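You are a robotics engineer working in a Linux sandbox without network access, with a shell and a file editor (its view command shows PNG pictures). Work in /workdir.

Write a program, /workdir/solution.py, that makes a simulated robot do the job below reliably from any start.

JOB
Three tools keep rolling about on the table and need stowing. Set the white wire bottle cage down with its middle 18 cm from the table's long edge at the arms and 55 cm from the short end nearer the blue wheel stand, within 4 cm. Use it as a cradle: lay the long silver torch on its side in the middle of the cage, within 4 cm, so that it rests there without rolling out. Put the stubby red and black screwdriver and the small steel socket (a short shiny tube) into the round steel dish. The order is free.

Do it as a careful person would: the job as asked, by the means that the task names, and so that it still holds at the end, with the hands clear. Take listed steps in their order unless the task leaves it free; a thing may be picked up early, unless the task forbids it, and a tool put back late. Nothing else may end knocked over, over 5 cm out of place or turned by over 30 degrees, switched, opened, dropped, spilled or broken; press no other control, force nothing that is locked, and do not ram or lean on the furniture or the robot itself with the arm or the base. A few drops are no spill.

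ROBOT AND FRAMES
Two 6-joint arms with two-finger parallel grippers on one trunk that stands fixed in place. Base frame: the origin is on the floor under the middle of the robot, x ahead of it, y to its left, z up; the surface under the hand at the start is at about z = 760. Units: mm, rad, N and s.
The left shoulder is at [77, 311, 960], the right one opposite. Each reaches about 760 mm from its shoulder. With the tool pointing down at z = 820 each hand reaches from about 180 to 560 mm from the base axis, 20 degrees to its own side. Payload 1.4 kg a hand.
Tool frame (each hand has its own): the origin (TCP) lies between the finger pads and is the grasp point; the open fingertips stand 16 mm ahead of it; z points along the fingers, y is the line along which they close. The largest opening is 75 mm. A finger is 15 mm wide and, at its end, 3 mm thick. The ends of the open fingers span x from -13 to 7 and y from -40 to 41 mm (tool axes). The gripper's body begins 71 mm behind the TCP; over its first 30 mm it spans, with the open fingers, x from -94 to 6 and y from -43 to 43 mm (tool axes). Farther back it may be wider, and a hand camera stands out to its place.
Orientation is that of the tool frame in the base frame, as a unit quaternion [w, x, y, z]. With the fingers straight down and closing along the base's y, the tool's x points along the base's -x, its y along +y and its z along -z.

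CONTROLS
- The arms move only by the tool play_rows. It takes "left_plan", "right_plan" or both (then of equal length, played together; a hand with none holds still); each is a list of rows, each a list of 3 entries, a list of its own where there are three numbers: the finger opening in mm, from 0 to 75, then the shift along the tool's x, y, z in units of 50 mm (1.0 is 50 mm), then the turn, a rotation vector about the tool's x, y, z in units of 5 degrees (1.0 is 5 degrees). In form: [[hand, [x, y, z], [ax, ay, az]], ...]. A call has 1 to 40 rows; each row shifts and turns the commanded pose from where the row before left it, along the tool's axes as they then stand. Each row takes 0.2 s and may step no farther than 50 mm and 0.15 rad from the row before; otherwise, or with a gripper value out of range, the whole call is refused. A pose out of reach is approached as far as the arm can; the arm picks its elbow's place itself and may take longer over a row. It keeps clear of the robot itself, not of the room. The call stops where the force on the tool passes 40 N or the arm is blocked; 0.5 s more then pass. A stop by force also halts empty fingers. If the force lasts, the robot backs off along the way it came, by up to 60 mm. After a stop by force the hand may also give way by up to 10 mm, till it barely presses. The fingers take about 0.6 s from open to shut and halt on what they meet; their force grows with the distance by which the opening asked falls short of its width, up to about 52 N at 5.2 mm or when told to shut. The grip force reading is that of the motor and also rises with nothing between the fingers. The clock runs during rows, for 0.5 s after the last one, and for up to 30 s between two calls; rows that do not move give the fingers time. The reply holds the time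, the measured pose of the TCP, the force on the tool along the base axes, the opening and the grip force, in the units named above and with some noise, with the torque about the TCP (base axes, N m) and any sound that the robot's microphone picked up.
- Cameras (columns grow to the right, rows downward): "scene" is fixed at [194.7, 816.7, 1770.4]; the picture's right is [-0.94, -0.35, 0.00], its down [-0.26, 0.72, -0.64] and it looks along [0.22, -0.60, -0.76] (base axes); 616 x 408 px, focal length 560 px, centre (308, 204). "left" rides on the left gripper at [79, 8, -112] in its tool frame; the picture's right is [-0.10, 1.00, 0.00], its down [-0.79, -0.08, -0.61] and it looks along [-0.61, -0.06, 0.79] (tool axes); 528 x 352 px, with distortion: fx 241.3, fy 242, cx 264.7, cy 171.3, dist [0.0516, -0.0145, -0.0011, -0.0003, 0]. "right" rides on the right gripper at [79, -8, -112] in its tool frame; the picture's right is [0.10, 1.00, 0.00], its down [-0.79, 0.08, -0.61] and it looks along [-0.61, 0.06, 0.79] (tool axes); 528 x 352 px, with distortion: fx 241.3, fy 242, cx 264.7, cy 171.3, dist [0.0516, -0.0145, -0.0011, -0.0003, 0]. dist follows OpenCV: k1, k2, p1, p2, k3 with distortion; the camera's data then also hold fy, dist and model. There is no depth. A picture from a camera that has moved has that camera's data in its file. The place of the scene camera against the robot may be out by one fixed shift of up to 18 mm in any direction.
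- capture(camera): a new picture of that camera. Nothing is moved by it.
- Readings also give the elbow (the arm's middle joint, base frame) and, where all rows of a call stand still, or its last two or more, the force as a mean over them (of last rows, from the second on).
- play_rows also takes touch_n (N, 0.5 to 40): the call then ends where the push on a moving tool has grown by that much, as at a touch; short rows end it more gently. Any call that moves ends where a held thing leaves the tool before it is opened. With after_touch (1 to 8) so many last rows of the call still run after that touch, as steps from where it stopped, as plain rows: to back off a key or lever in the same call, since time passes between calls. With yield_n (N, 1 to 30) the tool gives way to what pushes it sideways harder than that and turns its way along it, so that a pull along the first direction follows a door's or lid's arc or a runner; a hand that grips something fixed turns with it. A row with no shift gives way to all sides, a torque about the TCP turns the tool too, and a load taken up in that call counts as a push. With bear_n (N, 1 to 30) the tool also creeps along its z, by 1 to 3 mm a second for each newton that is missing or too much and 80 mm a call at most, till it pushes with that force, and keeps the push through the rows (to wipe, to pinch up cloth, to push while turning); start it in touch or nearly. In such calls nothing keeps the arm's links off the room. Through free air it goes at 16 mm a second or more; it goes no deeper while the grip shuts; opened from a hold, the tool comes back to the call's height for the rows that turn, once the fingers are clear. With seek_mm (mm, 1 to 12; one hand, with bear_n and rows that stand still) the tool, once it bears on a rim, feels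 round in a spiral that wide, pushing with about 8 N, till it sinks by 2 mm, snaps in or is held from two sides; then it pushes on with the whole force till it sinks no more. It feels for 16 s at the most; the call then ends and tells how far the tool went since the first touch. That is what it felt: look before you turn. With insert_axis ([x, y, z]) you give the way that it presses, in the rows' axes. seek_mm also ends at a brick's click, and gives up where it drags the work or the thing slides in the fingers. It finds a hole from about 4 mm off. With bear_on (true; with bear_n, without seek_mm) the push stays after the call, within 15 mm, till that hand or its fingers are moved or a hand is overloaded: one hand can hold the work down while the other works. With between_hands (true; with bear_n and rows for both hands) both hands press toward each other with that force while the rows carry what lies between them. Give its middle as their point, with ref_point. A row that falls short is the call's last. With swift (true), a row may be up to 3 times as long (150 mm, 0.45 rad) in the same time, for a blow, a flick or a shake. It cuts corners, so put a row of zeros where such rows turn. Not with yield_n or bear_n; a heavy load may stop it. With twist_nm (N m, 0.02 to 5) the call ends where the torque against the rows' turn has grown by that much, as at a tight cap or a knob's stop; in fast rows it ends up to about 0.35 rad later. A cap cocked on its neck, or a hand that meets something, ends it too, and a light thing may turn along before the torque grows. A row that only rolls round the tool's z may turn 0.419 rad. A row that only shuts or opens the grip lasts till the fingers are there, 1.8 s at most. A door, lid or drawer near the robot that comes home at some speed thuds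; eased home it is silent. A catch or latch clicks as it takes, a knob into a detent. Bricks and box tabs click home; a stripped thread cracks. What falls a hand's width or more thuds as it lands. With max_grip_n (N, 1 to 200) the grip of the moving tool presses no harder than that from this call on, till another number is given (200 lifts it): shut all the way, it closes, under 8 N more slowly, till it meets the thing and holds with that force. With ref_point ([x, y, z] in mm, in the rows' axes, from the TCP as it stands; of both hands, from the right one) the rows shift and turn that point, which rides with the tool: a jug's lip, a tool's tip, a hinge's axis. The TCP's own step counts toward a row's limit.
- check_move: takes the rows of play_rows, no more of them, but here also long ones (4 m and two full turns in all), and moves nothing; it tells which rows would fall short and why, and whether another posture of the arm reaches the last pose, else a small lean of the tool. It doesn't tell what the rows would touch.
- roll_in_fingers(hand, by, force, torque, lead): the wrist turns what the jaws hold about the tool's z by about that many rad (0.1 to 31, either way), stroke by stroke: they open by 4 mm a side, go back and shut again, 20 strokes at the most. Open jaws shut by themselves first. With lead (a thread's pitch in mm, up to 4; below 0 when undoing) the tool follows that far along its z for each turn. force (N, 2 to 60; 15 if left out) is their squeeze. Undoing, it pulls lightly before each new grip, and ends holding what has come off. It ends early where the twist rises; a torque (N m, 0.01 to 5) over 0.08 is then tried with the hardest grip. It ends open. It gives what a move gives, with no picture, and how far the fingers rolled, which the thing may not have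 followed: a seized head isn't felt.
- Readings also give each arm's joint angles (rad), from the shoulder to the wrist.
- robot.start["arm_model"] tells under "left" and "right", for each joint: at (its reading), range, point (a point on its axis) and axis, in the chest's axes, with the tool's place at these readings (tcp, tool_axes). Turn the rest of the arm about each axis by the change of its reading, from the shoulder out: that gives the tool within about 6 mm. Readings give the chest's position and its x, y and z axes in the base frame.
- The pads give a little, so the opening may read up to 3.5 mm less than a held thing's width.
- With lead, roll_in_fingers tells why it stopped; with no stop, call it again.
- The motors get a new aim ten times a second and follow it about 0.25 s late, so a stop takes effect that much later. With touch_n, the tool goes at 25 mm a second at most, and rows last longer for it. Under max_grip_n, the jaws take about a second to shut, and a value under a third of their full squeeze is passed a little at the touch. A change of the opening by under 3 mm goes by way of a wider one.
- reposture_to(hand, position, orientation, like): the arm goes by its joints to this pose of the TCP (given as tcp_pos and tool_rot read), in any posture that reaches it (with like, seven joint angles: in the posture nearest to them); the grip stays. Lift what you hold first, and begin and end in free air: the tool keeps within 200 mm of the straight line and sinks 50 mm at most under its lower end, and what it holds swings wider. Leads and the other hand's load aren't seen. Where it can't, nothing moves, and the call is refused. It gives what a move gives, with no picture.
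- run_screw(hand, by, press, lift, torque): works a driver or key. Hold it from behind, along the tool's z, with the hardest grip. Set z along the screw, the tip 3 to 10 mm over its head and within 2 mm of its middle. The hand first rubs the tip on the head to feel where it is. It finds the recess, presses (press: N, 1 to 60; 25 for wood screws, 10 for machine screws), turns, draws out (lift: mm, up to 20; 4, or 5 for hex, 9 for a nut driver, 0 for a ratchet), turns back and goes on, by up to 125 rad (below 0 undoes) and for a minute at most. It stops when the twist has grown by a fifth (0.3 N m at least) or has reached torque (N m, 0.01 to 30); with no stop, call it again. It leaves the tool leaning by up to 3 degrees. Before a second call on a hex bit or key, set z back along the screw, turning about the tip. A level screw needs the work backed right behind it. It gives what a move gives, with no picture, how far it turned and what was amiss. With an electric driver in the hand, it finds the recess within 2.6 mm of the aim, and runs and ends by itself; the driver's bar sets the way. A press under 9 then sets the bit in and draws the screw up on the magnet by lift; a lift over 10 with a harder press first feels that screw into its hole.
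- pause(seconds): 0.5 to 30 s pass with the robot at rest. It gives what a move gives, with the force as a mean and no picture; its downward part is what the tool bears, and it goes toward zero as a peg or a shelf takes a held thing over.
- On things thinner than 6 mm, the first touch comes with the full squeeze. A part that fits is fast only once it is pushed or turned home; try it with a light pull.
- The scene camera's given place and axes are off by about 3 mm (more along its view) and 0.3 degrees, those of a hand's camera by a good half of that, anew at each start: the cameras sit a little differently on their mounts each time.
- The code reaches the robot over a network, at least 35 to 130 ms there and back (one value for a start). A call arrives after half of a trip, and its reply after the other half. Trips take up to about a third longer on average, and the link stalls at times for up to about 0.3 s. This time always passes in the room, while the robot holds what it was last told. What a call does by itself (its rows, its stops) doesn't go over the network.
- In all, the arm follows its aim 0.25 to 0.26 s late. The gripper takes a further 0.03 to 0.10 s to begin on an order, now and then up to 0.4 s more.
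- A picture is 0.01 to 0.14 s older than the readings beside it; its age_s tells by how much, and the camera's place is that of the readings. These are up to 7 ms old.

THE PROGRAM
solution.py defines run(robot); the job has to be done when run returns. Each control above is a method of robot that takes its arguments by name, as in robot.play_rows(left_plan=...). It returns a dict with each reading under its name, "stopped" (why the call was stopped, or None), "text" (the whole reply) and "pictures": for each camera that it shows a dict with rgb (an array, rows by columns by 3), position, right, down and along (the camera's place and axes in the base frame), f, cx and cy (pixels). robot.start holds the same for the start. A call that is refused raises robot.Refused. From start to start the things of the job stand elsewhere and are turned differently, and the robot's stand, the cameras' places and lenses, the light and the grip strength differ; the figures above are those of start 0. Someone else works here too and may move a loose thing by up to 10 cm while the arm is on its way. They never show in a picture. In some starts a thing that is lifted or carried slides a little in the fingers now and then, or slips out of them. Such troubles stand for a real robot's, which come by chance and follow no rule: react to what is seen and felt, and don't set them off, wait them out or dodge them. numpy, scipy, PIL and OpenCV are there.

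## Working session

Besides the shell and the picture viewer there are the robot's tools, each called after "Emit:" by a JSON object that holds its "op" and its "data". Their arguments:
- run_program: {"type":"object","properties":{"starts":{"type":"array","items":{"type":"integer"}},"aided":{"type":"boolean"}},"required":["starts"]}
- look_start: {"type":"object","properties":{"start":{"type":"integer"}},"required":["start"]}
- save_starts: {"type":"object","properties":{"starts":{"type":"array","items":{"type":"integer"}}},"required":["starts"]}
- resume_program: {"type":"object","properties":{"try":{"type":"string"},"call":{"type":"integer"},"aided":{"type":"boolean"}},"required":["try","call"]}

Start 0 reads:
t: 0.0
left_tcp_pos: [265.6, 461.8, 992.1]
left_tool_rot: [0.0, -0.004, 1.0, 0.005]
left_contact_force: [0.1, 0.3, 0.6]
left_wrist_torque: [-0.01, -0.03, 0.01]
left_finger_gap: 75.1
left_gripper_force: 0.1
left_joint angles: [-0.571, 0.093, 0.0, 1.681, 1.363, 1.58, -0.565]
left_elbow: [95.1, 325.0, 1221.8]
right_tcp_pos: [295.5, -153.3, 993.4]
right_tool_rot: [0.0, -0.004, 1.0, 0.003]
right_contact_force: [0.1, 0.4, 0.5]
right_wrist_torque: [-0.03, -0.01, -0.03]
right_finger_gap: 75.1
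right_gripper_force: 0.0
right_joint angles: [0.48, 0.164, 0.0, 1.595, 1.379, 1.564, 0.473]
right_elbow: [116.7, -272.3, 1221.4]
chest position: [-0.0, -0.0, 960.0]
chest axes: [[1.0, 0.0002, 0.0], [-0.0002, 1.0, 0.0], [0.0, 0.0, 1.0]]
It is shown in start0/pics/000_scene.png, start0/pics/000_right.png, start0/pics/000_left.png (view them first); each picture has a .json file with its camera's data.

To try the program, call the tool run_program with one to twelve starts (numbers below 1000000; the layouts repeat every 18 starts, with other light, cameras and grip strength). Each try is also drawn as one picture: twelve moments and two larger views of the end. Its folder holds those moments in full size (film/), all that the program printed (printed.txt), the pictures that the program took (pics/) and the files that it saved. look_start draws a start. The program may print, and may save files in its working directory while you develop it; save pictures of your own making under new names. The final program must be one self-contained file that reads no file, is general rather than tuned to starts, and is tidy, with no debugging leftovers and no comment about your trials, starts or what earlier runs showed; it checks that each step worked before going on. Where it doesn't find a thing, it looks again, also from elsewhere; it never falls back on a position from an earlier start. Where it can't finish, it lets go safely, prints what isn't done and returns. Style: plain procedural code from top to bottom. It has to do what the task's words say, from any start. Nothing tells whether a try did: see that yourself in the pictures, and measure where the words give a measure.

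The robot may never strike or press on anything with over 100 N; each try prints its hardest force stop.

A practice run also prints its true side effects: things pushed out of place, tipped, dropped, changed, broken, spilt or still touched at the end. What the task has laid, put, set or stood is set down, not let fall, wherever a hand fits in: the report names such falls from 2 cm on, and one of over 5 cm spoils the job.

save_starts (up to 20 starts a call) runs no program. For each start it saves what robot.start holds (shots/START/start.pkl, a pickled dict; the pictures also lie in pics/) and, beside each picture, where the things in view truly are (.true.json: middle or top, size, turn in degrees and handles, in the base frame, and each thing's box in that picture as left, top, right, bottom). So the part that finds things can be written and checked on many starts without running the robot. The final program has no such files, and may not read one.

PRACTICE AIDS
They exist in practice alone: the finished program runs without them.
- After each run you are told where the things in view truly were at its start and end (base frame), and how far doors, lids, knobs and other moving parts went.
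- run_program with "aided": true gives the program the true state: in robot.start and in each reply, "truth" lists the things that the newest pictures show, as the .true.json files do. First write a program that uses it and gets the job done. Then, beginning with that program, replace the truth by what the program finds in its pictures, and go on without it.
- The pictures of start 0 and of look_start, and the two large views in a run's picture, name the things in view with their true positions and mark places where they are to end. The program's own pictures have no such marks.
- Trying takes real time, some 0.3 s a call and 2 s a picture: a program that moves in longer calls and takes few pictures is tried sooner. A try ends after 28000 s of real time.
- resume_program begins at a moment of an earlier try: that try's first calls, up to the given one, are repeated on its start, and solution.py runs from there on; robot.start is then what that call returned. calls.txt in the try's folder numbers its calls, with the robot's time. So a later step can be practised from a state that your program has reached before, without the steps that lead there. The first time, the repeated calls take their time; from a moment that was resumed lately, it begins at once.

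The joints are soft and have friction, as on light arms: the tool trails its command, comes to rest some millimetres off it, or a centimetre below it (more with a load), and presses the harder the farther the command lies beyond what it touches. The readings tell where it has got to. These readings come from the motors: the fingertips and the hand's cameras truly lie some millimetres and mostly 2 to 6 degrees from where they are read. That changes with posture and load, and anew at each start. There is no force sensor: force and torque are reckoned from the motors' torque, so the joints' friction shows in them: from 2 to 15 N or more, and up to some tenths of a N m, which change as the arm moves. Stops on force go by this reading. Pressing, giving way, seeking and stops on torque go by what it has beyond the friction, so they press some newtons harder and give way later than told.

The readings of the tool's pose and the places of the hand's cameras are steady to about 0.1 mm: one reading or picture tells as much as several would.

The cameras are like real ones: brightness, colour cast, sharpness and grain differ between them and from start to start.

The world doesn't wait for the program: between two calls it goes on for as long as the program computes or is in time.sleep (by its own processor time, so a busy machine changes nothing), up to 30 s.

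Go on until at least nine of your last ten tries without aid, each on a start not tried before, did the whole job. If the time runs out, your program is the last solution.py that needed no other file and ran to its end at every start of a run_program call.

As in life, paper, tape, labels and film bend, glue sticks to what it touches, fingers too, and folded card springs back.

```bash
cd /workdir; ls -laR . | head -50; cat start0/pics/*.json; nproc; free -g; python3 -c "import cv2, numpy, scipy; print(cv2.__version__, numpy.__version__, scipy.__version__)"; pip list 2>/dev/null
```

```text
.:
total 16
drwxr-xr-x  4 agent agent 4096 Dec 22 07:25 .
drwxr-xr-x 22 root  root  4096 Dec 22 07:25 ..
drwxr-xr-x  2 agent agent 4096 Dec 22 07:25 pics
drwxr-xr-x  3 agent agent 4096 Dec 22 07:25 start0

./pics:
total 8
drwxr-xr-x 2 agent agent 4096 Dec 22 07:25 .
drwxr-xr-x 4 agent agent 4096 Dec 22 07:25 ..

./start0:
total 12
drwxr-xr-x 3 agent agent 4096 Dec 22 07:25 .
drwxr-xr-x 4 agent agent 4096 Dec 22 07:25 ..
drwxr-xr-x 2 agent agent 4096 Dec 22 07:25 pics

./start0/pics:
total 944
drwxr-xr-x 2 agent agent   4096 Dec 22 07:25 .
drwxr-xr-x 3 agent agent   4096 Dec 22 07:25 ..
-rw-r--r-- 1 agent agent    277 Jan  1  1970 000_left.json
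-rw-r--r-- 1 agent agent 234585 Jan  1  1970 000_left.png
-rw-r--r-- 1 agent agent    275 Jan  1  1970 000_right.json
-rw-r--r-- 1 agent agent 274546 Jan  1  1970 000_right.png
-rw-r--r-- 1 agent agent    197 Jan  1  1970 000_scene.json
-rw-r--r-- 1 agent agent 428763 Jan  1  1970 000_scene.png
{"position": [187.1, 468.1, 1103.9], "right": [0.0925, 0.9957, 0.0106], "down": [0.7869, -0.0797, 0.6119], "along": [0.6101, -0.0482, -0.7908], "f": 241.3, "cx": 264.7, "cy": 171.3, "fy": 242.0, "dist": [0.0516, -0.0145, -0.0011, -0.0003, 0], "model": "radial", "age_s": 0.026}{"position": [216.4, -162.5, 1104.9], "right": [-0.1043, 0.9945, 0.009], "down": [0.786, 0.0769, 0.6134], "along": [0.6093, 0.0711, -0.7897], "f": 241.3, "cx": 264.7, "cy": 171.3, "fy": 242.0, "dist": [0.0516, -0.0145, -0.0011, -0.0003, 0], "model": "radial", "age_s": 0.027}{"position": [194.7, 816.7, 1770.4], "right": [-0.9385, -0.3452, 0.0], "down": [-0.2641, 0.7178, -0.6442], "along": [0.2224, -0.6046, -0.7649], "f": 560.5, "cx": 308.0, "cy": 204.0, "age_s": 0.057}2
               total        used        free      shared  buff/cache   available
Mem:               3           0           3           0           0           3
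Swap:              0           0           0
4.12.0 2.3.5 1.16.1
```

View /workdir/start0/pics/000_scene.png

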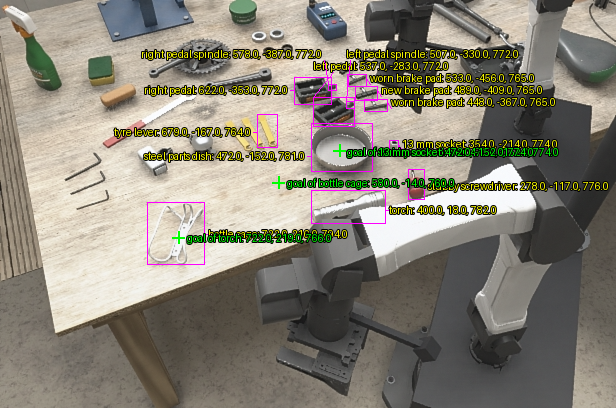

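View /workdir/start0/pics/000_right.png

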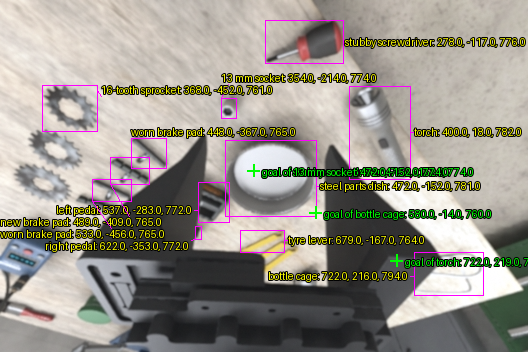

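View /workdir/start0/pics/000_left.png

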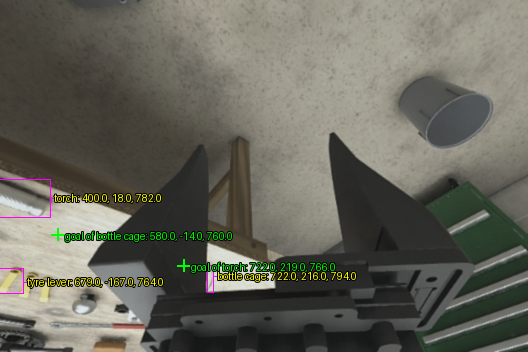

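Emit:
{"op": "save_starts", "data": {"starts": [0,1,2,3,4,5,6,7,8,9,10,11,12,13,14,15,16,17]}}

```text
shots/0: start.pkl, pics/000_scene.true.json, pics/000_right.true.json, pics/000_left.true.json
shots/1: start.pkl, pics/000_scene.true.json, pics/000_right.true.json, pics/000_left.true.json
shots/2: start.pkl, pics/000_scene.true.json, pics/000_right.true.json, pics/000_left.true.json
shots/3: start.pkl, pics/000_scene.true.json, pics/000_right.true.json, pics/000_left.true.json
shots/4: start.pkl, pics/000_scene.true.json, pics/000_right.true.json, pics/000_left.true.json
shots/5: start.pkl, pics/000_scene.true.json, pics/000_right.true.json, pics/000_left.true.json
shots/6: start.pkl, pics/000_scene.true.json, pics/000_right.true.json, pics/000_left.true.json
shots/7: start.pkl, pics/000_scene.true.json, pics/000_right.true.json, pics/000_left.true.json
shots/8: start.pkl, pics/000_scene.true.json, pics/000_right.true.json, pics/000_left.true.json
shots/9: start.pkl, pics/000_scene.true.json, pics/000_right.true.json, pics/000_left.true.json
shots/10: start.pkl, pics/000_scene.true.json, pics/000_right.true.json, pics/000_left.true.json
shots/11: start.pkl, pics/000_scene.true.json, pics/000_right.true.json, pics/000_left.true.json
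shots/12: start.pkl, pics/000_scene.true.json, pics/000_right.true.json, pics/000_left.true.json
shots/13: start.pkl, pics/000_scene.true.json, pics/000_right.true.json, pics/000_left.true.json
shots/14: start.pkl, pics/000_scene.true.json, pics/000_right.true.json, pics/000_left.true.json
shots/15: start.pkl, pics/000_scene.true.json, pics/000_right.true.json, pics/000_left.true.json
shots/16: start.pkl, pics/000_scene.true.json, pics/000_right.true.json, pics/000_left.true.json
shots/17: start.pkl, pics/000_scene.true.json, pics/000_right.true.json, pics/000_left.true.json
```

```bash
cd /workdir; ls -R shots | head -40; ls pics | head; cat shots/0/pics/*scene*.true.json
```

```text
shots:
0
1
10
11
12
13
14
15
16
17
2
3
4
5
6
7
8
9

shots/0:
pics
start.pkl

shots/0/pics:
000_left.json
000_left.png
000_left.true.json
000_right.json
000_right.png
000_right.true.json
000_scene.json
000_scene.png
000_scene.true.json

shots/1:
pics
start.pkl

shots/1/pics:
{"time_s": 0.0, "things": [{"name": "bottle cage", "centre": [722.0, 216.0, 794.0], "size": [150.0, 87.0, 68.0], "yaw": 103.0, "tilt": 0, "foot_top_z": [760.0, 828.0], "box": [147, 202, 204, 264]}, {"name": "table front strip", "top": [534.0, 18.0, 760.0], "size": [1100.0, 240.0], "yaw": -135.0}, {"name": "torch", "centre": [400.0, 18.0, 782.0], "size": [167.0, 44.0, 44.0], "yaw": -145.0, "tilt": 0, "foot_top_z": [760.0, 804.0], "handles": [[419.0, 32.0, 778.0]], "box": [311, 190, 385, 223]}, {"name": "stubby screwdriver", "centre": [278.0, -117.0, 776.0], "size": [95.0, 36.0, 33.0], "yaw": -70.0, "tilt": 0, "foot_top_z": [760.0, 793.0], "handles": [[269.0, -92.0, 776.0]], "box": [408, 169, 424, 199]}, {"name": "parts dish", "top": [472.0, -152.0, 774.0], "size": [94.0, 94.0], "yaw": -45.0}, {"name": "13 mm socket", "centre":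 [354.0, -214.0, 774.0], "size": [19.0, 18.0, 28.0], "yaw": 31.0, "tilt": 0, "foot_top_z": [760.0, 788.0], "box": [389, 140, 398, 153]}, {"name": "steel parts dish", "centre": [472.0, -152.0, 781.0], "size": [150.0, 146.0, 42.0], "yaw": -45.0, "tilt": 0, "foot_top_z": [760.0, 802.0], "box": [311, 123, 372, 171]}, {"name": "worn brake pad", "centre": [448.0, -367.0, 765.0], "size": [66.0, 34.0, 10.0], "yaw": -145.0, "tilt": 0, "foot_top_z": [760.0, 770.0], "box": [364, 99, 387, 111]}, {"name": "left pedal", "centre": [537.0, -283.0, 772.0], "size": [90.0, 68.0, 25.0], "yaw": -123.0, "tilt": 0, "foot_top_z": [760.0, 785.0], "box": [313, 97, 354, 126]}, {"name": "left pedal spindle", "centre": [507.0, -330.0, 772.0], "moves": "turns", "axis": [-0.54, -0.84, 0.0], "pivot": [510.0, -325.0, 772.0], "now": -0.0, "shut_open": [0.0, 360.0], "box": [346, 101, 354, 108]}, {"name": "16-tooth sprocket", "centre": [368.0, -452.0, 761.0], "size": [69.0, 69.0, 2.0], "yaw": -135.0, "tilt": 0, "foot_top_z": [760.0, 762.0]}, {"name": "new brake pad", "centre": [489.0, -409.0, 765.0], "size": [66.0, 40.0, 10.0], "yaw": -136.0, "tilt": 0, "foot_top_z": [760.0, 770.0], "box": [355, 86, 377, 100]}, {"name": "right pedal spindle", "centre": [578.0, -387.0, 772.0], "moves": "turns", "axis": [-0.8, -0.6, 0.0], "pivot": [582.0, -384.0, 772.0], "now": -0.0, "shut_open": [0.0, 360.0], "box": [328, 84, 336, 90]}, {"name": "worn brake pad", "centre": [533.0, -456.0, 765.0], "size": [66.0, 34.0, 10.0], "yaw": -127.0, "tilt": 0, "foot_top_z": [760.0, 770.0], "box": [347, 74, 366, 86]}, {"name": "right pedal", "centre": [622.0, -353.0, 772.0], "size": [90.0, 68.0, 25.0], "yaw": -143.0, "tilt": 0, "foot_top_z": [760.0, 785.0], "box": [294, 77, 331, 104]}, {"name": "tyre lever", "centre": [679.0, -167.0, 764.0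], "size": [125.0, 23.0, 9.0], "yaw": -51.0, "tilt": 0, "foot_top_z": [759.0, 768.0], "box": [257, 114, 277, 147]}]}
```

```bash
cd /workdir; cat > montage.py <<'E'
import sys, cv2, numpy as np
def montage(files, out, cols=3, scale=1.0):
    ims=[cv2.imread(f) if isinstance(f,str) else f for f in files]
    ims=[cv2.resize(i,None,fx=scale,fy=scale,interpolation=cv2.INTER_CUBIC if scale>1 else cv2.INTER_AREA) for i in ims]
    h=max(i.shape[0] for i in ims); w=max(i.shape[1] for i in ims)
    rows=(len(ims)+cols-1)//cols
    M=np.zeros((rows*h,cols*w,3),np.uint8)
    for k,i in enumerate(ims):
        M[(k//cols)*h:(k//cols)*h+i.shape[0],(k%cols)*w:(k%cols)*w+i.shape[1]]=i
    cv2.imwrite(out,M)
if __name__=='__main__':
    montage(sys.argv[4:],sys.argv[1],int(sys.argv[2]),float(sys.argv[3]))
E
mkdir -p v
python3 - <<'E'
import pickle, cv2, json
from montage import montage
ims=[]
for s in range(18):
    d=pickle.load(open(f'shots/{s}/start.pkl','rb'))
    if s==0:
        print(d.keys()); print(d['text']); print(d['arm_model']); print({k:v for k,v in d['pictures']['scene'].items() if k!='rgb'})
    im=d['pictures']['scene']['rgb'][:,:,::-1].copy()
    cv2.putText(im,str(s),(5,25),0,0.8,(0,0,255),2)
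    ims.append(im)
montage(ims[:6],'v/m0.png',3);montage(ims[6:12],'v/m1.png',3);montage(ims[12:],'v/m2.png',3)
E
```

```text
dict_keys(['stopped', 'text', 't', 'left_tcp_pos', 'left_tool_rot', 'left_contact_force', 'left_wrist_torque', 'left_finger_gap', 'left_gripper_force', 'left_joint angles', 'left_elbow', 'right_tcp_pos', 'right_tool_rot', 'right_contact_force', 'right_wrist_torque', 'right_finger_gap', 'right_gripper_force', 'right_joint angles', 'right_elbow', 'chest position', 'chest axes', 'pictures', 'arm_model'])
t: 0.0
left_tcp_pos: [265.6, 461.8, 992.1]
left_tool_rot: [0.0, -0.004, 1.0, 0.005]
left_contact_force: [0.1, 0.3, 0.6]
left_wrist_torque: [-0.01, -0.03, 0.01]
left_finger_gap: 75.1
left_gripper_force: 0.1
left_joint angles: [-0.571, 0.093, 0.0, 1.681, 1.363, 1.58, -0.565]
left_elbow: [95.1, 325.0, 1221.8]
right_tcp_pos: [295.5, -153.3, 993.4]
right_tool_rot: [0.0, -0.004, 1.0, 0.003]
right_contact_force: [0.1, 0.4, 0.5]
right_wrist_torque: [-0.03, -0.01, -0.03]
right_finger_gap: 75.1
right_gripper_force: 0.0
right_joint angles: [0.48, 0.164, 0.0, 1.595, 1.379, 1.564, 0.473]
right_elbow: [116.7, -272.3, 1221.4]
chest position: [-0.0, -0.0, 960.0]
chest axes: [[1.0, 0.0002, 0.0], [-0.0002, 1.0, 0.0], [0.0, 0.0, 1.0]]
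{'left': {'at': [-0.5709, 0.09303, 0.0, 1.68023, 1.36397, 1.57882, -0.56496], 'range': [[-2.58309, 3.01942], [-1.53589, 2.05949], [0.0, 0.0], [0.03491, 3.05433], [-1.53589, 1.53589], [0.03491, 3.10669], [-2.05949, 2.05949]], 'point': [[60.0, 300.0, -40.9], [76.8, 310.8, 0.0], [76.8, 310.8, 0.0], [97.5, 324.0, 262.9], [309.5, 460.2, 272.4], [343.0, 481.8, 198.6], [309.8, 460.8, 163.1]], 'axis': [[0.0, 0.0, -1.0], [-0.5404, 0.8414, 0.0], [0.0, 0.0, 0.0], [-0.5404, 0.8414, 0.0], [-0.5404, 0.8414, 0.0], [0.8414, 0.5404, 0.0045], [0.0006, -0.0092, 1.0]], 'slides': [False, False, False, False, False, False, False], 'tcp': [265.7, 461.7, 32.1], 'tool_axes': [[-1.0, -0.006, 0.0006], [-0.006, 0.9999, 0.0092], [-0.0006, 0.0092, -1.0]]}, 'right': {'at': [0.48084, 0.16371, 0.0, 1.59523, 1.37951, 1.56399, 0.47298], 'range': [[-2.58309, 3.01942], [-1.53589, 2.05949], [0.0, 0.0], [0.03491, 3.05433], [-1.53589, 1.53589], [0.03491, 3.10669], [-2.05949, 2.05949]], 'point': [[60.0, -300.0, -40.9], [77.7, -290.7, 0.0], [77.7, -290.7, 0.0], [115.9, -270.8, 260.5], [339.2, -154.3, 273.6], [374.5, -136.0, 199.7], [339.4, -154.0, 164.3]], 'axis': [[0.0, 0.0, 1.0], [-0.4625, 0.8866, 0.0], [0.0, 0.0, 0.0], [-0.4625, 0.8866, 0.0], [-0.4625, 0.8866, 0.0], [-0.8866, -0.4625, -0.0032], [-0.0004, 0.0076, -1.0]], 'slides': [False, False, False, False, False, False, False], 'tcp': [295.4, -153.3, 33.3], 'tool_axes': [[-1.0, -0.0078, 0.0003], [-0.0078, 0.9999, 0.0076], [-0.0004, 0.0076, -1.0]]}}
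{'position': array([ 194.7,  816.7, 1770.4]), 'right': array([-0.9385, -0.3452,  0.    ]), 'down': array([-0.2641,  0.7178, -0.6442]), 'along': array([ 0.2224, -0.6046, -0.7649]), 'f': 560.5, 'cx': 308.0, 'cy': 204.0, 'age_s': 0.057}
```

View /workdir/v/m0.png

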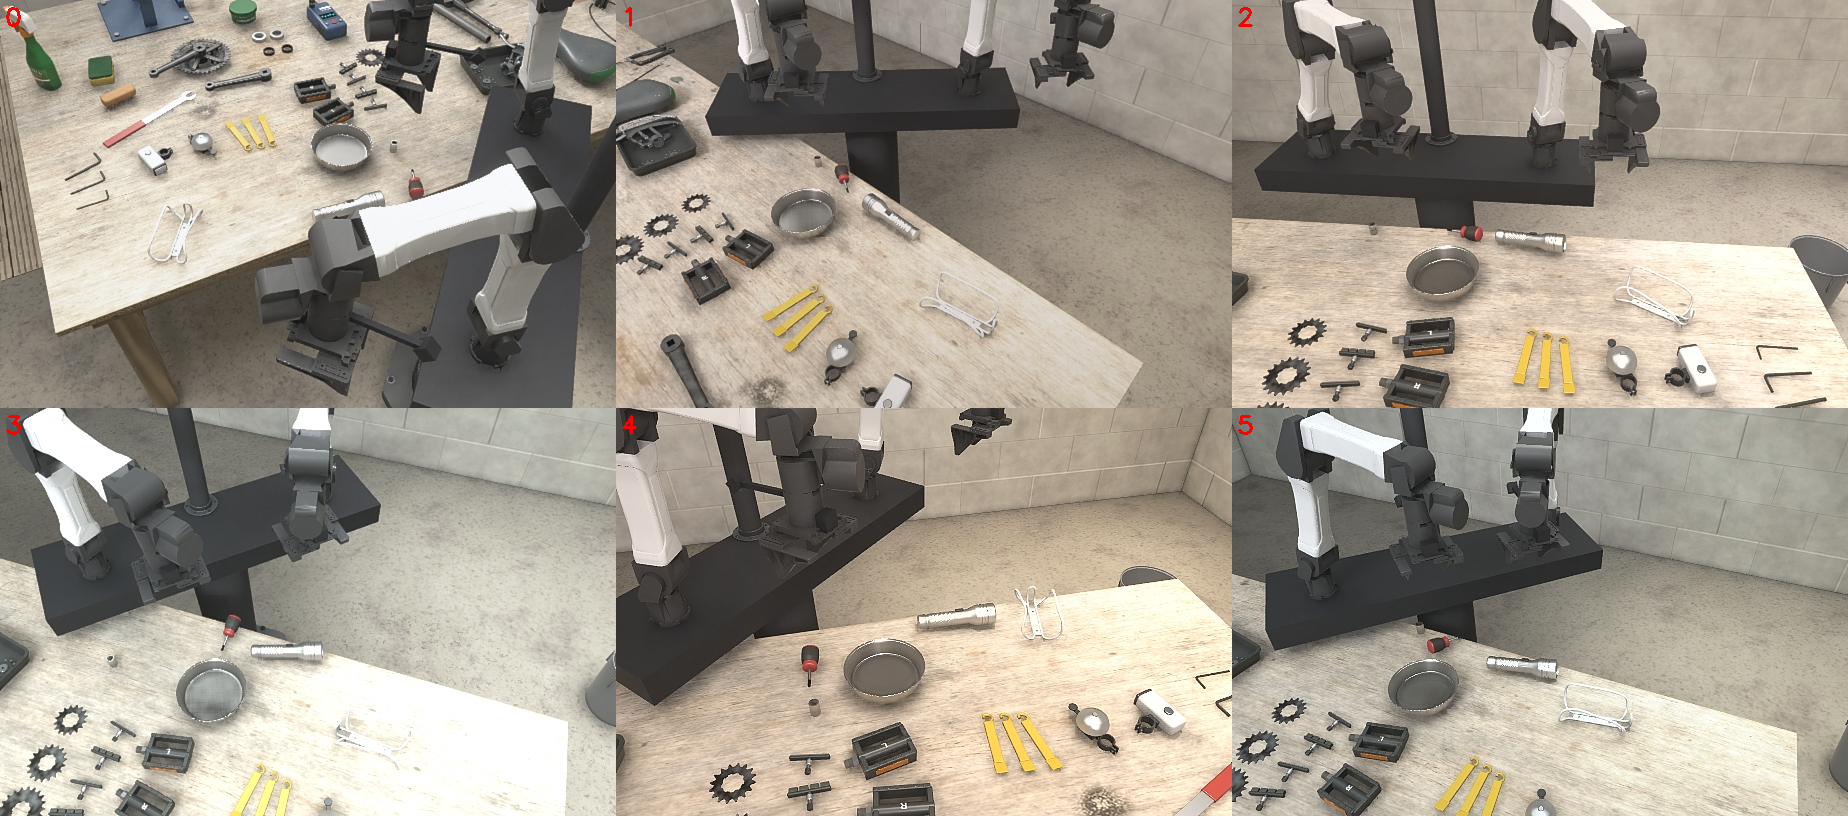

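View /workdir/v/m1.png

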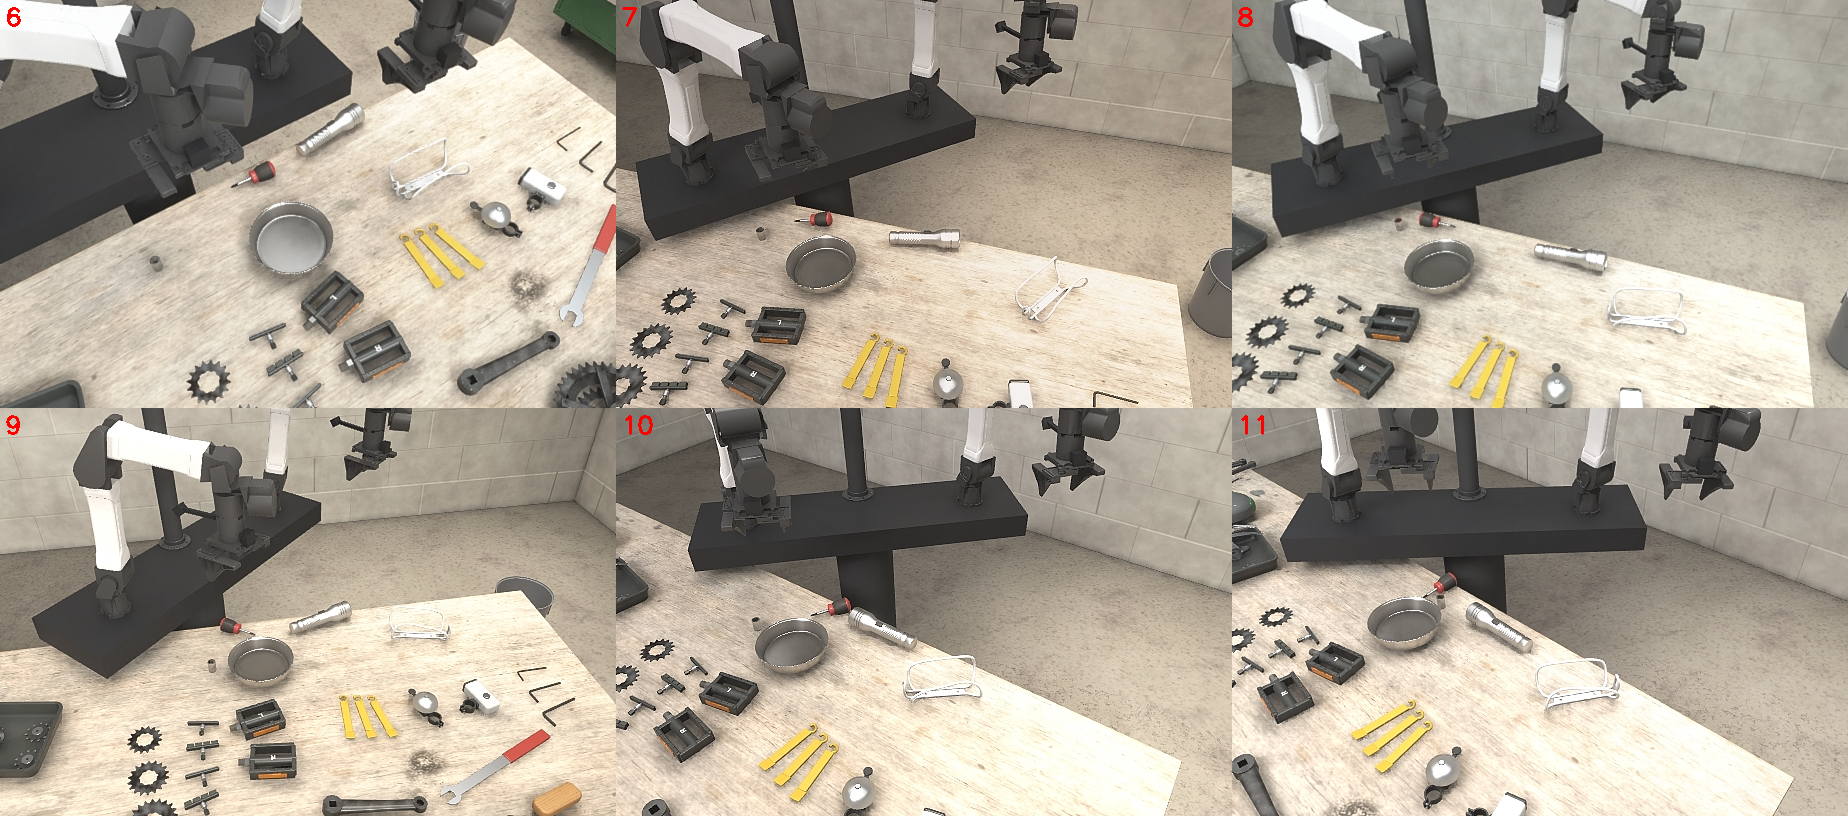

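View /workdir/v/m2.png

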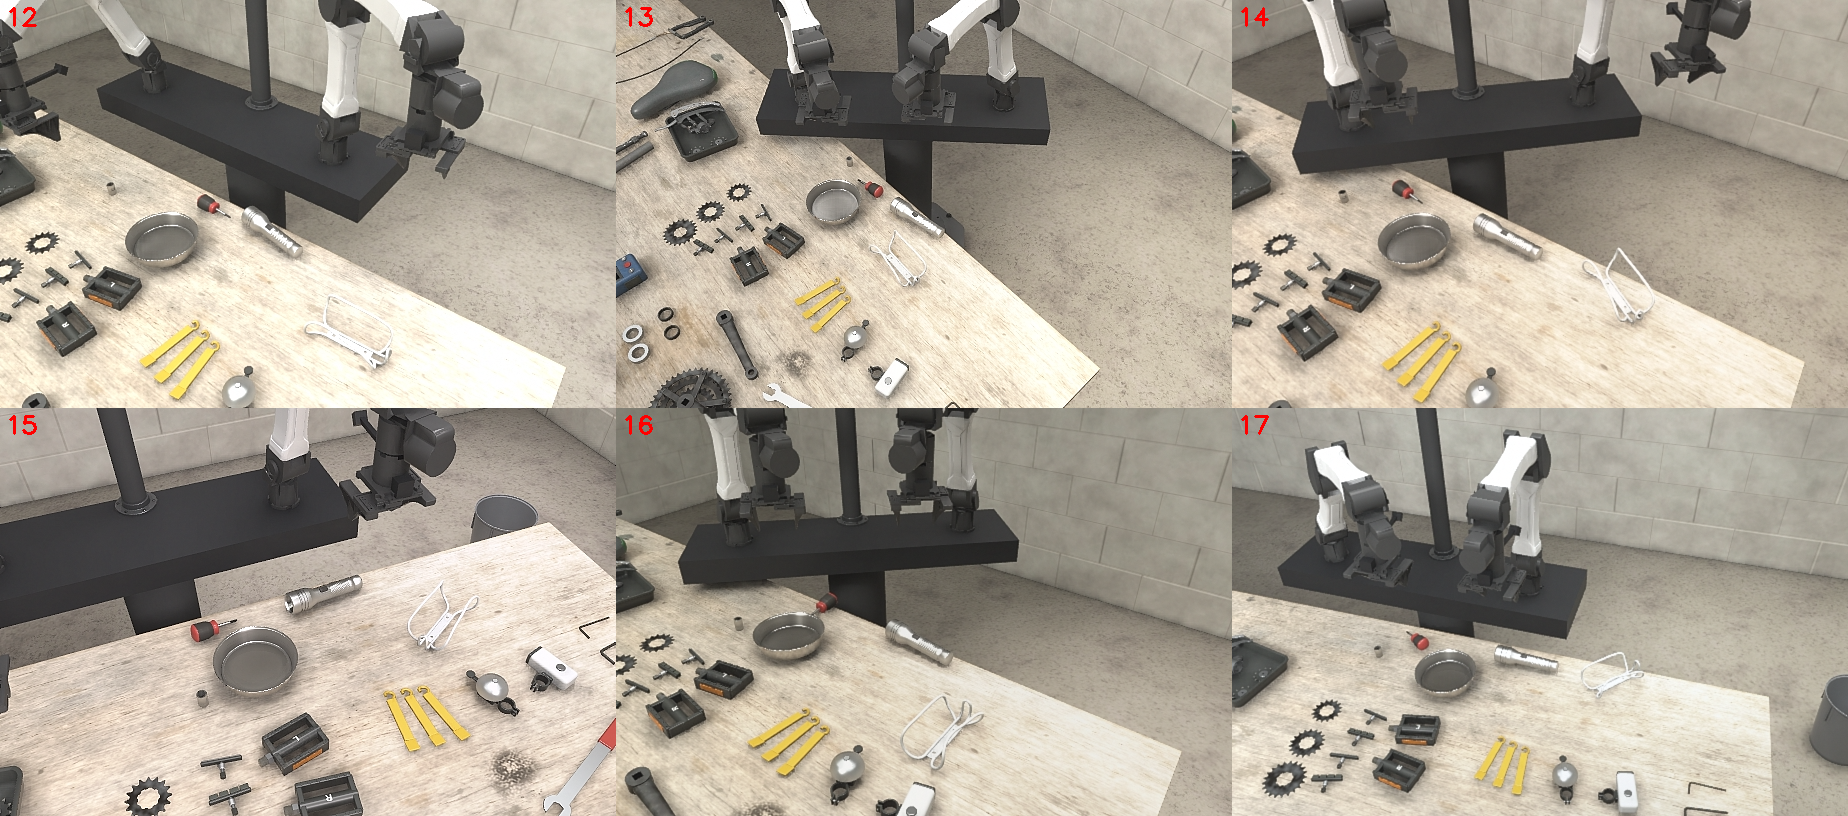

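```bash
cd /workdir; cat > truth.py <<'E'
import json, pickle, numpy as np
def load(s):
    d=pickle.load(open(f'shots/{s}/start.pkl','rb'))
    T={}
    for c in ['scene','left','right']:
        for t in json.load(open(f'shots/{s}/pics/000_{c}.true.json'))['things']:
            T.setdefault(t['name'],t)
    return d,T
E
python3 - <<'E'
from truth import *
names=set()
for s in range(18):
    d,T=load(s)
    names|=set(T)
    print(s, 'cam',d['pictures']['scene']['position'], d['pictures']['scene']['f'], 'L',d['left_tcp_pos'],'R',d['right_tcp_pos'], d['chest position'])
    for n in ['table front strip','bottle cage','torch','stubby screwdriver','13 mm socket','steel parts dish']:
        t=T.get(n)
        if t: print('   ',n,t.get('centre',t.get('top')),t['size'],t['yaw'],t.get('tilt'),t.get('handles',''))
        else: print('   ',n,'none')
print(names)
E
```

```text
0 cam [ 194.7  816.7 1770.4] 560.5 L [265.6, 461.8, 992.1] R [295.5, -153.3, 993.4] [-0.0, -0.0, 960.0]
    table front strip [534.0, 18.0, 760.0] [1100.0, 240.0] -135.0 None 
    bottle cage [722.0, 216.0, 794.0] [150.0, 87.0, 68.0] 103.0 0 
    torch [400.0, 18.0, 782.0] [167.0, 44.0, 44.0] -145.0 0 [[419.0, 32.0, 778.0]]
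    stubby screwdriver [278.0, -117.0, 776.0] [95.0, 36.0, 33.0] -70.0 0 [[269.0, -92.0, 776.0]]
    13 mm socket [354.0, -214.0, 774.0] [19.0, 18.0, 28.0] 31.0 0 
    steel parts dish [472.0, -152.0, 781.0] [150.0, 146.0, 42.0] -45.0 0 
1 cam [1287.7  107.8 1596.1] 475.4 L [254.8, 472.7, 992.0] R [311.6, -121.2, 993.5] [0.1, 0.1, 959.9]
    table front strip [569.0, 53.0, 760.0] [1100.0, 240.0] -135.0 None 
    bottle cage [761.0, 208.0, 794.0] [150.0, 87.0, 68.0] -124.0 0 
    torch [495.0, 71.0, 782.0] [167.0, 44.0, 44.0] -135.0 0 [[511.0, 88.0, 778.0]]
    stubby screwdriver [344.0, -52.0, 776.0] [95.0, 36.0, 33.0] 17.0 0 [[319.0, -60.0, 776.0]]
    13 mm socket [267.0, -128.0, 774.0] [19.0, 18.0, 28.0] -23.0 0 
    steel parts dish [480.0, -134.0, 781.0] [150.0, 146.0, 42.0] -143.0 0 
2 cam [1158.   377.8 1495.4] 480.6 L [300.9, 451.9, 993.7] R [272.1, 2.0, 993.6] [0.0, 0.0, 960.2]
    table front strip [365.0, 340.0, 760.0] [1100.0, 240.0] -90.0 None 
    bottle cage [466.0, 554.0, 794.0] [150.0, 87.0, 68.0] -118.0 0 
    torch [286.0, 286.0, 782.0] [167.0, 44.0, 44.0] 79.0 0 [[282.0, 263.0, 778.0]]
    stubby screwdriver [265.0, 125.0, 776.0] [95.0, 36.0, 33.0] -105.0 0 [[272.0, 150.0, 776.0]]
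    13 mm socket [271.0, -96.0, 774.0] [19.0, 18.0, 28.0] 122.0 0 
    steel parts dish [426.0, 118.0, 781.0] [150.0, 146.0, 42.0] 174.0 0 
3 cam [ 995.6 -188.7 1761.3] 494.6 L [308.5, 124.8, 994.2] R [301.3, -151.8, 996.6] [0.0, 0.0, 960.0]
    table front strip [534.0, 18.0, 760.0] [1100.0, 240.0] -135.0 None 
    bottle cage [696.0, 94.0, 794.0] [150.0, 87.0, 68.0] 40.0 0 
    torch [424.0, 33.0, 782.0] [167.0, 44.0, 44.0] 62.0 0 [[414.0, 12.0, 778.0]]
    stubby screwdriver [317.0, -71.0, 776.0] [95.0, 36.0, 33.0] -42.0 0 [[297.0, -53.0, 776.0]]
    13 mm socket [271.0, -337.0, 774.0] [19.0, 18.0, 28.0] -178.0 0 
    steel parts dish [453.0, -158.0, 781.0] [150.0, 146.0, 42.0] 27.0 0 
4 cam [ 859.7 -670.4 1473.8] 508.2 L [274.0, 450.8, 991.6] R [284.5, -174.1, 993.4] [-0.2, 0.1, 960.0]
    table front strip [534.0, 18.0, 760.0] [1100.0, 240.0] -135.0 None 
    bottle cage [612.0, 167.0, 794.0] [150.0, 87.0, 68.0] -59.0 0 
    torch [472.0, 68.0, 782.0] [167.0, 44.0, 44.0] 39.0 0 [[455.0, 53.0, 778.0]]
    stubby screwdriver [306.0, -206.0, 776.0] [95.0, 36.0, 33.0] -50.0 0 [[289.0, -186.0, 776.0]]
    13 mm socket [383.0, -278.0, 774.0] [19.0, 18.0, 28.0] 147.0 0 
    steel parts dish [443.0, -150.0, 781.0] [150.0, 146.0, 42.0] 138.0 0 
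5 cam [1171.4 -199.2 1592.3] 488.1 L [298.9, 145.3, 993.5] R [263.2, -74.5, 993.6] [-0.1, -0.1, 960.0]
    table front strip [499.0, 53.0, 760.0] [1100.0, 240.0] -135.0 None 
    bottle cage [615.0, 172.0, 794.0] [150.0, 87.0, 68.0] -126.0 0 
    torch [421.0, 84.0, 782.0] [167.0, 44.0, 44.0] 55.0 0 [[408.0, 65.0, 778.0]]
    stubby screwdriver [266.0, -55.0, 776.0] [95.0, 36.0, 33.0] 103.0 0 [[272.0, -80.0, 776.0]]
    13 mm socket [192.0, -102.0, 774.0] [19.0, 18.0, 28.0] -104.0 0 
    steel parts dish [409.0, -139.0, 781.0] [150.0, 146.0, 42.0] -40.0 0 
6 cam [ 825.8 -124.4 1637.2] 538.5 L [320.9, 419.8, 993.3] R [279.0, 21.6, 994.3] [0.1, 0.1, 959.9]
    table front strip [315.0, 340.0, 760.0] [1100.0, 240.0] -90.0 None 
    bottle cage [415.0, 433.0, 794.0] [150.0, 87.0, 68.0] 84.0 0 
    torch [213.0, 343.0, 782.0] [167.0, 44.0, 44.0] 95.0 0 [[216.0, 320.0, 778.0]]
    stubby screwdriver [226.0, 149.0, 776.0] [95.0, 36.0, 33.0] -97.0 0 [[229.0, 175.0, 776.0]]
    13 mm socket [299.0, -91.0, 774.0] [19.0, 18.0, 28.0] 130.0 0 
    steel parts dish [397.0, 131.0, 781.0] [150.0, 146.0, 42.0] 89.0 0 
7 cam [1100.  -256.  1589.7] 472.1 L [249.7, 479.0, 991.3] R [305.6, -132.3, 994.1] [0.2, -0.0, 959.9]
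    table front strip [498.0, 53.0, 760.0] [1100.0, 240.0] -135.0 None 
    bottle cage [703.0, 262.0, 794.0] [150.0, 87.0, 68.0] 103.0 0 
    torch [435.0, 115.0, 782.0] [167.0, 44.0, 44.0] 57.0 0 [[423.0, 95.0, 778.0]]
    stubby screwdriver [246.0, -92.0, 776.0] [95.0, 36.0, 33.0] -120.0 0 [[259.0, -69.0, 776.0]]
    13 mm socket [234.0, -216.0, 774.0] [19.0, 18.0, 28.0] -85.0 0 
    steel parts dish [407.0, -124.0, 781.0] [150.0, 146.0, 42.0] -135.0 0 
8 cam [1165.6 -228.  1541.9] 471.8 L [253.0, 476.6, 992.1] R [307.3, -132.2, 993.8] [-0.0, 0.1, 959.9]
    table front strip [498.0, 53.0, 760.0] [1100.0, 240.0] -135.0 None 
    bottle cage [706.0, 206.0, 794.0] [150.0, 87.0, 68.0] 57.0 0 
    torch [489.0, 154.0, 782.0] [167.0, 44.0, 44.0] 46.0 0 [[474.0, 137.0, 778.0]]
    stubby screwdriver [238.0, -86.0, 776.0] [95.0, 36.0, 33.0] 52.0 0 [[222.0, -106.0, 776.0]]
    13 mm socket [208.0, -174.0, 774.0] [19.0, 18.0, 28.0] 42.0 0 
    steel parts dish [407.0, -124.0, 781.0] [150.0, 146.0, 42.0] -135.0 0 
9 cam [1028.7 -913.5 1686.2] 560.5 L [276.9, 441.1, 991.1] R [287.7, -168.1, 993.3] [0.1, 0.1, 960.0]
    table front strip [499.0, -18.0, 760.0] [1100.0, 240.0] -135.0 None 
    bottle cage [656.0, 126.0, 794.0] [150.0, 87.0, 68.0] -149.0 0 
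    torch [424.0, 27.0, 782.0] [167.0, 44.0, 44.0] 60.0 0 [[413.0, 6.0, 778.0]]
    stubby screwdriver [274.0, -118.0, 776.0] [95.0, 36.0, 33.0] 15.0 0 [[249.0, -125.0, 776.0]]
    13 mm socket [310.0, -257.0, 774.0] [19.0, 18.0, 28.0] 96.0 0 
    steel parts dish [407.0, -194.0, 781.0] [150.0, 146.0, 42.0] -135.0 0 
10 cam [1304.8  -78.2 1545.1] 511.5 L [281.4, 435.4, 993.0] R [330.8, -215.4, 993.5] [0.1, -0.0, 960.0]
    table front strip [569.0, -18.0, 760.0] [1100.0, 240.0] -135.0 None 
    bottle cage [644.0, 88.0, 794.0] [150.0, 87.0, 68.0] 84.0 0 
    torch [453.0, -1.0, 782.0] [167.0, 44.0, 44.0] -133.0 0 [[469.0, 17.0, 778.0]]
    stubby screwdriver [354.0, -111.0, 776.0] [95.0, 36.0, 33.0] -82.0 0 [[351.0, -85.0, 776.0]]
    13 mm socket [374.0, -276.0, 774.0] [19.0, 18.0, 28.0] -149.0 0 
    steel parts dish [477.0, -194.0, 781.0] [150.0, 146.0, 42.0] -135.0 0 
11 cam [1284.3   97.9 1505.2] 538.2 L [248.4, 479.8, 992.1] R [256.2, -97.3, 1026.4] [-0.1, -0.1, 959.8]
    table front strip [499.0, 53.0, 760.0] [1100.0, 240.0] -135.0 None 
    bottle cage [612.0, 214.0, 794.0] [150.0, 87.0, 68.0] -81.0 0 
    torch [424.0, 71.0, 782.0] [167.0, 44.0, 44.0] -135.0 0 [[440.0, 88.0, 778.0]]
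    stubby screwdriver [263.0, -69.0, 776.0] [95.0, 36.0, 33.0] -48.0 0 [[245.0, -50.0, 776.0]]
    13 mm socket [319.0, -59.0, 774.0] [19.0, 18.0, 28.0] -156.0 0 
    steel parts dish [407.0, -124.0, 781.0] [150.0, 146.0, 42.0] -135.0 0 
12 cam [ 915.3  823.4 1557.5] 516.2 L [157.7, 546.0, 993.4] R [397.6, -302.1, 884.3] [-0.1, -0.1, 959.9]
    table front strip [365.0, 340.0, 760.0] [1100.0, 240.0] -90.0 None 
    bottle cage [417.0, 572.0, 794.0] [150.0, 87.0, 68.0] -88.0 0 
    torch [281.0, 290.0, 782.0] [167.0, 44.0, 44.0] -100.0 0 [[284.0, 313.0, 778.0]]
    stubby screwdriver [287.0, 126.0, 776.0] [95.0, 36.0, 33.0] 92.0 0 [[288.0, 100.0, 776.0]]
    13 mm socket [379.0, -126.0, 774.0] [19.0, 18.0, 28.0] 172.0 0 
    steel parts dish none
13 cam [1384.8  133.1 1980.1] 560.5 L [259.8, 83.1, 994.0] R [287.6, -169.8, 993.3] [0.1, 0.1, 960.0]
    table front strip [534.0, 18.0, 760.0] [1100.0, 240.0] -135.0 None 
    bottle cage [596.0, 27.0, 794.0] [150.0, 87.0, 68.0] -138.0 0 
    torch [449.0, 64.0, 782.0] [167.0, 44.0, 44.0] -125.0 0 [[462.0, 84.0, 778.0]]
    stubby screwdriver [335.0, -82.0, 776.0] [95.0, 36.0, 33.0] -128.0 0 [[351.0, -61.0, 776.0]]
    13 mm socket [243.0, -151.0, 774.0] [19.0, 18.0, 28.0] 20.0 0 
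    steel parts dish [414.0, -168.0, 781.0] [150.0, 146.0, 42.0] -137.0 0 
14 cam [1222.6  -34.9 1555.8] 499.1 L [271.5, 447.9, 1019.3] R [282.5, -177.3, 993.3] [0.1, -0.1, 960.1]
    table front strip [534.0, 18.0, 760.0] [1100.0, 240.0] -135.0 None 
    bottle cage [643.0, 223.0, 794.0] [150.0, 87.0, 68.0] -166.0 0 
    torch [460.0, 35.0, 782.0] [167.0, 44.0, 44.0] -135.0 0 [[476.0, 52.0, 778.0]]
    stubby screwdriver [261.0, -176.0, 776.0] [95.0, 36.0, 33.0] 42.0 0 [[242.0, -193.0, 776.0]]
    13 mm socket [243.0, -328.0, 774.0] [19.0, 18.0, 28.0] 107.0 0 
    steel parts dish [442.0, -159.0, 781.0] [150.0, 146.0, 42.0] -135.0 0 
15 cam [1033.9  -30.2 1580.8] 560.5 L [318.9, 374.4, 993.7] R [394.2, -302.4, 884.3] [0.1, -0.1, 960.1]
    table front strip [365.0, 340.0, 760.0] [1100.0, 240.0] -90.0 None 
    bottle cage [440.0, 480.0, 794.0] [150.0, 87.0, 68.0] 121.0 0 
    torch [283.0, 306.0, 782.0] [167.0, 44.0, 44.0] -85.0 0 [[280.0, 329.0, 778.0]]
    stubby screwdriver [287.0, 74.0, 776.0] [95.0, 36.0, 33.0] 100.0 0 [[291.0, 48.0, 776.0]]
    13 mm socket [442.0, 11.0, 774.0] [19.0, 18.0, 28.0] 149.0 0 
    steel parts dish [411.0, 118.0, 781.0] [150.0, 146.0, 42.0] 1.0 0 
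16 cam [1383.3  -34.1 1426.1] 517.1 L [308.4, 128.3, 993.8] R [289.5, -166.4, 993.3] [-0.1, -0.1, 959.9]
    table front strip [534.0, 18.0, 760.0] [1100.0, 240.0] -135.0 None 
    bottle cage [755.0, 111.0, 794.0] [150.0, 87.0, 68.0] -44.0 0 
    torch [483.0, 110.0, 782.0] [167.0, 44.0, 44.0] -140.0 0 [[500.0, 125.0, 778.0]]
    stubby screwdriver [292.0, -98.0, 776.0] [95.0, 36.0, 33.0] -41.0 0 [[273.0, -81.0, 776.0]]
    13 mm socket [337.0, -282.0, 774.0] [19.0, 18.0, 28.0] -91.0 0 
    steel parts dish [426.0, -163.0, 781.0] [150.0, 146.0, 42.0] -48.0 0 
17 cam [1240.   674.8 1793.3] 560.5 L [263.5, 293.9, 992.3] R [271.1, 23.1, 993.1] [-0.1, 0.1, 960.2]
    table front strip [315.0, 390.0, 760.0] [1100.0, 240.0] -90.0 None 
    bottle cage [252.0, 577.0, 794.0] [150.0, 87.0, 68.0] -42.0 0 
    torch [250.0, 350.0, 782.0] [167.0, 44.0, 44.0] -90.0 0 [[249.0, 373.0, 778.0]]
    stubby screwdriver [248.0, 35.0, 776.0] [95.0, 36.0, 33.0] -121.0 0 [[261.0, 57.0, 776.0]]
    13 mm socket [324.0, -34.0, 774.0] [19.0, 18.0, 28.0] 22.0 0 
    steel parts dish [363.0, 176.0, 781.0] [150.0, 146.0, 42.0] 92.0 0 
{'table front strip', 'bicycle bell', 'tyre lever', 'gear tray', 'bell lever', 'worn brake pad', '16-tooth sprocket', 'steel parts dish', '13 mm socket', 'right pedal spindle', 'right pedal', 'new brake pad', '18-tooth sprocket', 'derailleur cage', 'parts dish', 'saddle', 'torch', 'front derailleur', 'jockey wheel', 'stubby screwdriver', 'bottle cage', 'left pedal', 'left pedal spindle'}
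```

```bash
cd /workdir; python3 - <<'E'
from truth import *
import cv2
from montage import montage
ims=[]
for s in range(18):
    d,T=load(s)
    b=[t for t in json.load(open(f'shots/{s}/pics/000_scene.true.json'))['things'] if t['name']=='bottle cage'][0]['box']
    cx,cy=(b[0]+b[2])//2,(b[1]+b[3])//2
    im=d['pictures']['scene']['rgb'][:,:,::-1]
    c=cv2.getRectSubPix(np.ascontiguousarray(im),(110,100),(cx,cy))
    c=cv2.resize(c,None,fx=3,fy=3,interpolation=cv2.INTER_CUBIC)
    cv2.putText(c,str(s),(5,25),0,0.8,(0,0,255),2)
    ims.append(c)
montage(ims,'v/m0.png',6)
E
```

```text
(no output)
```

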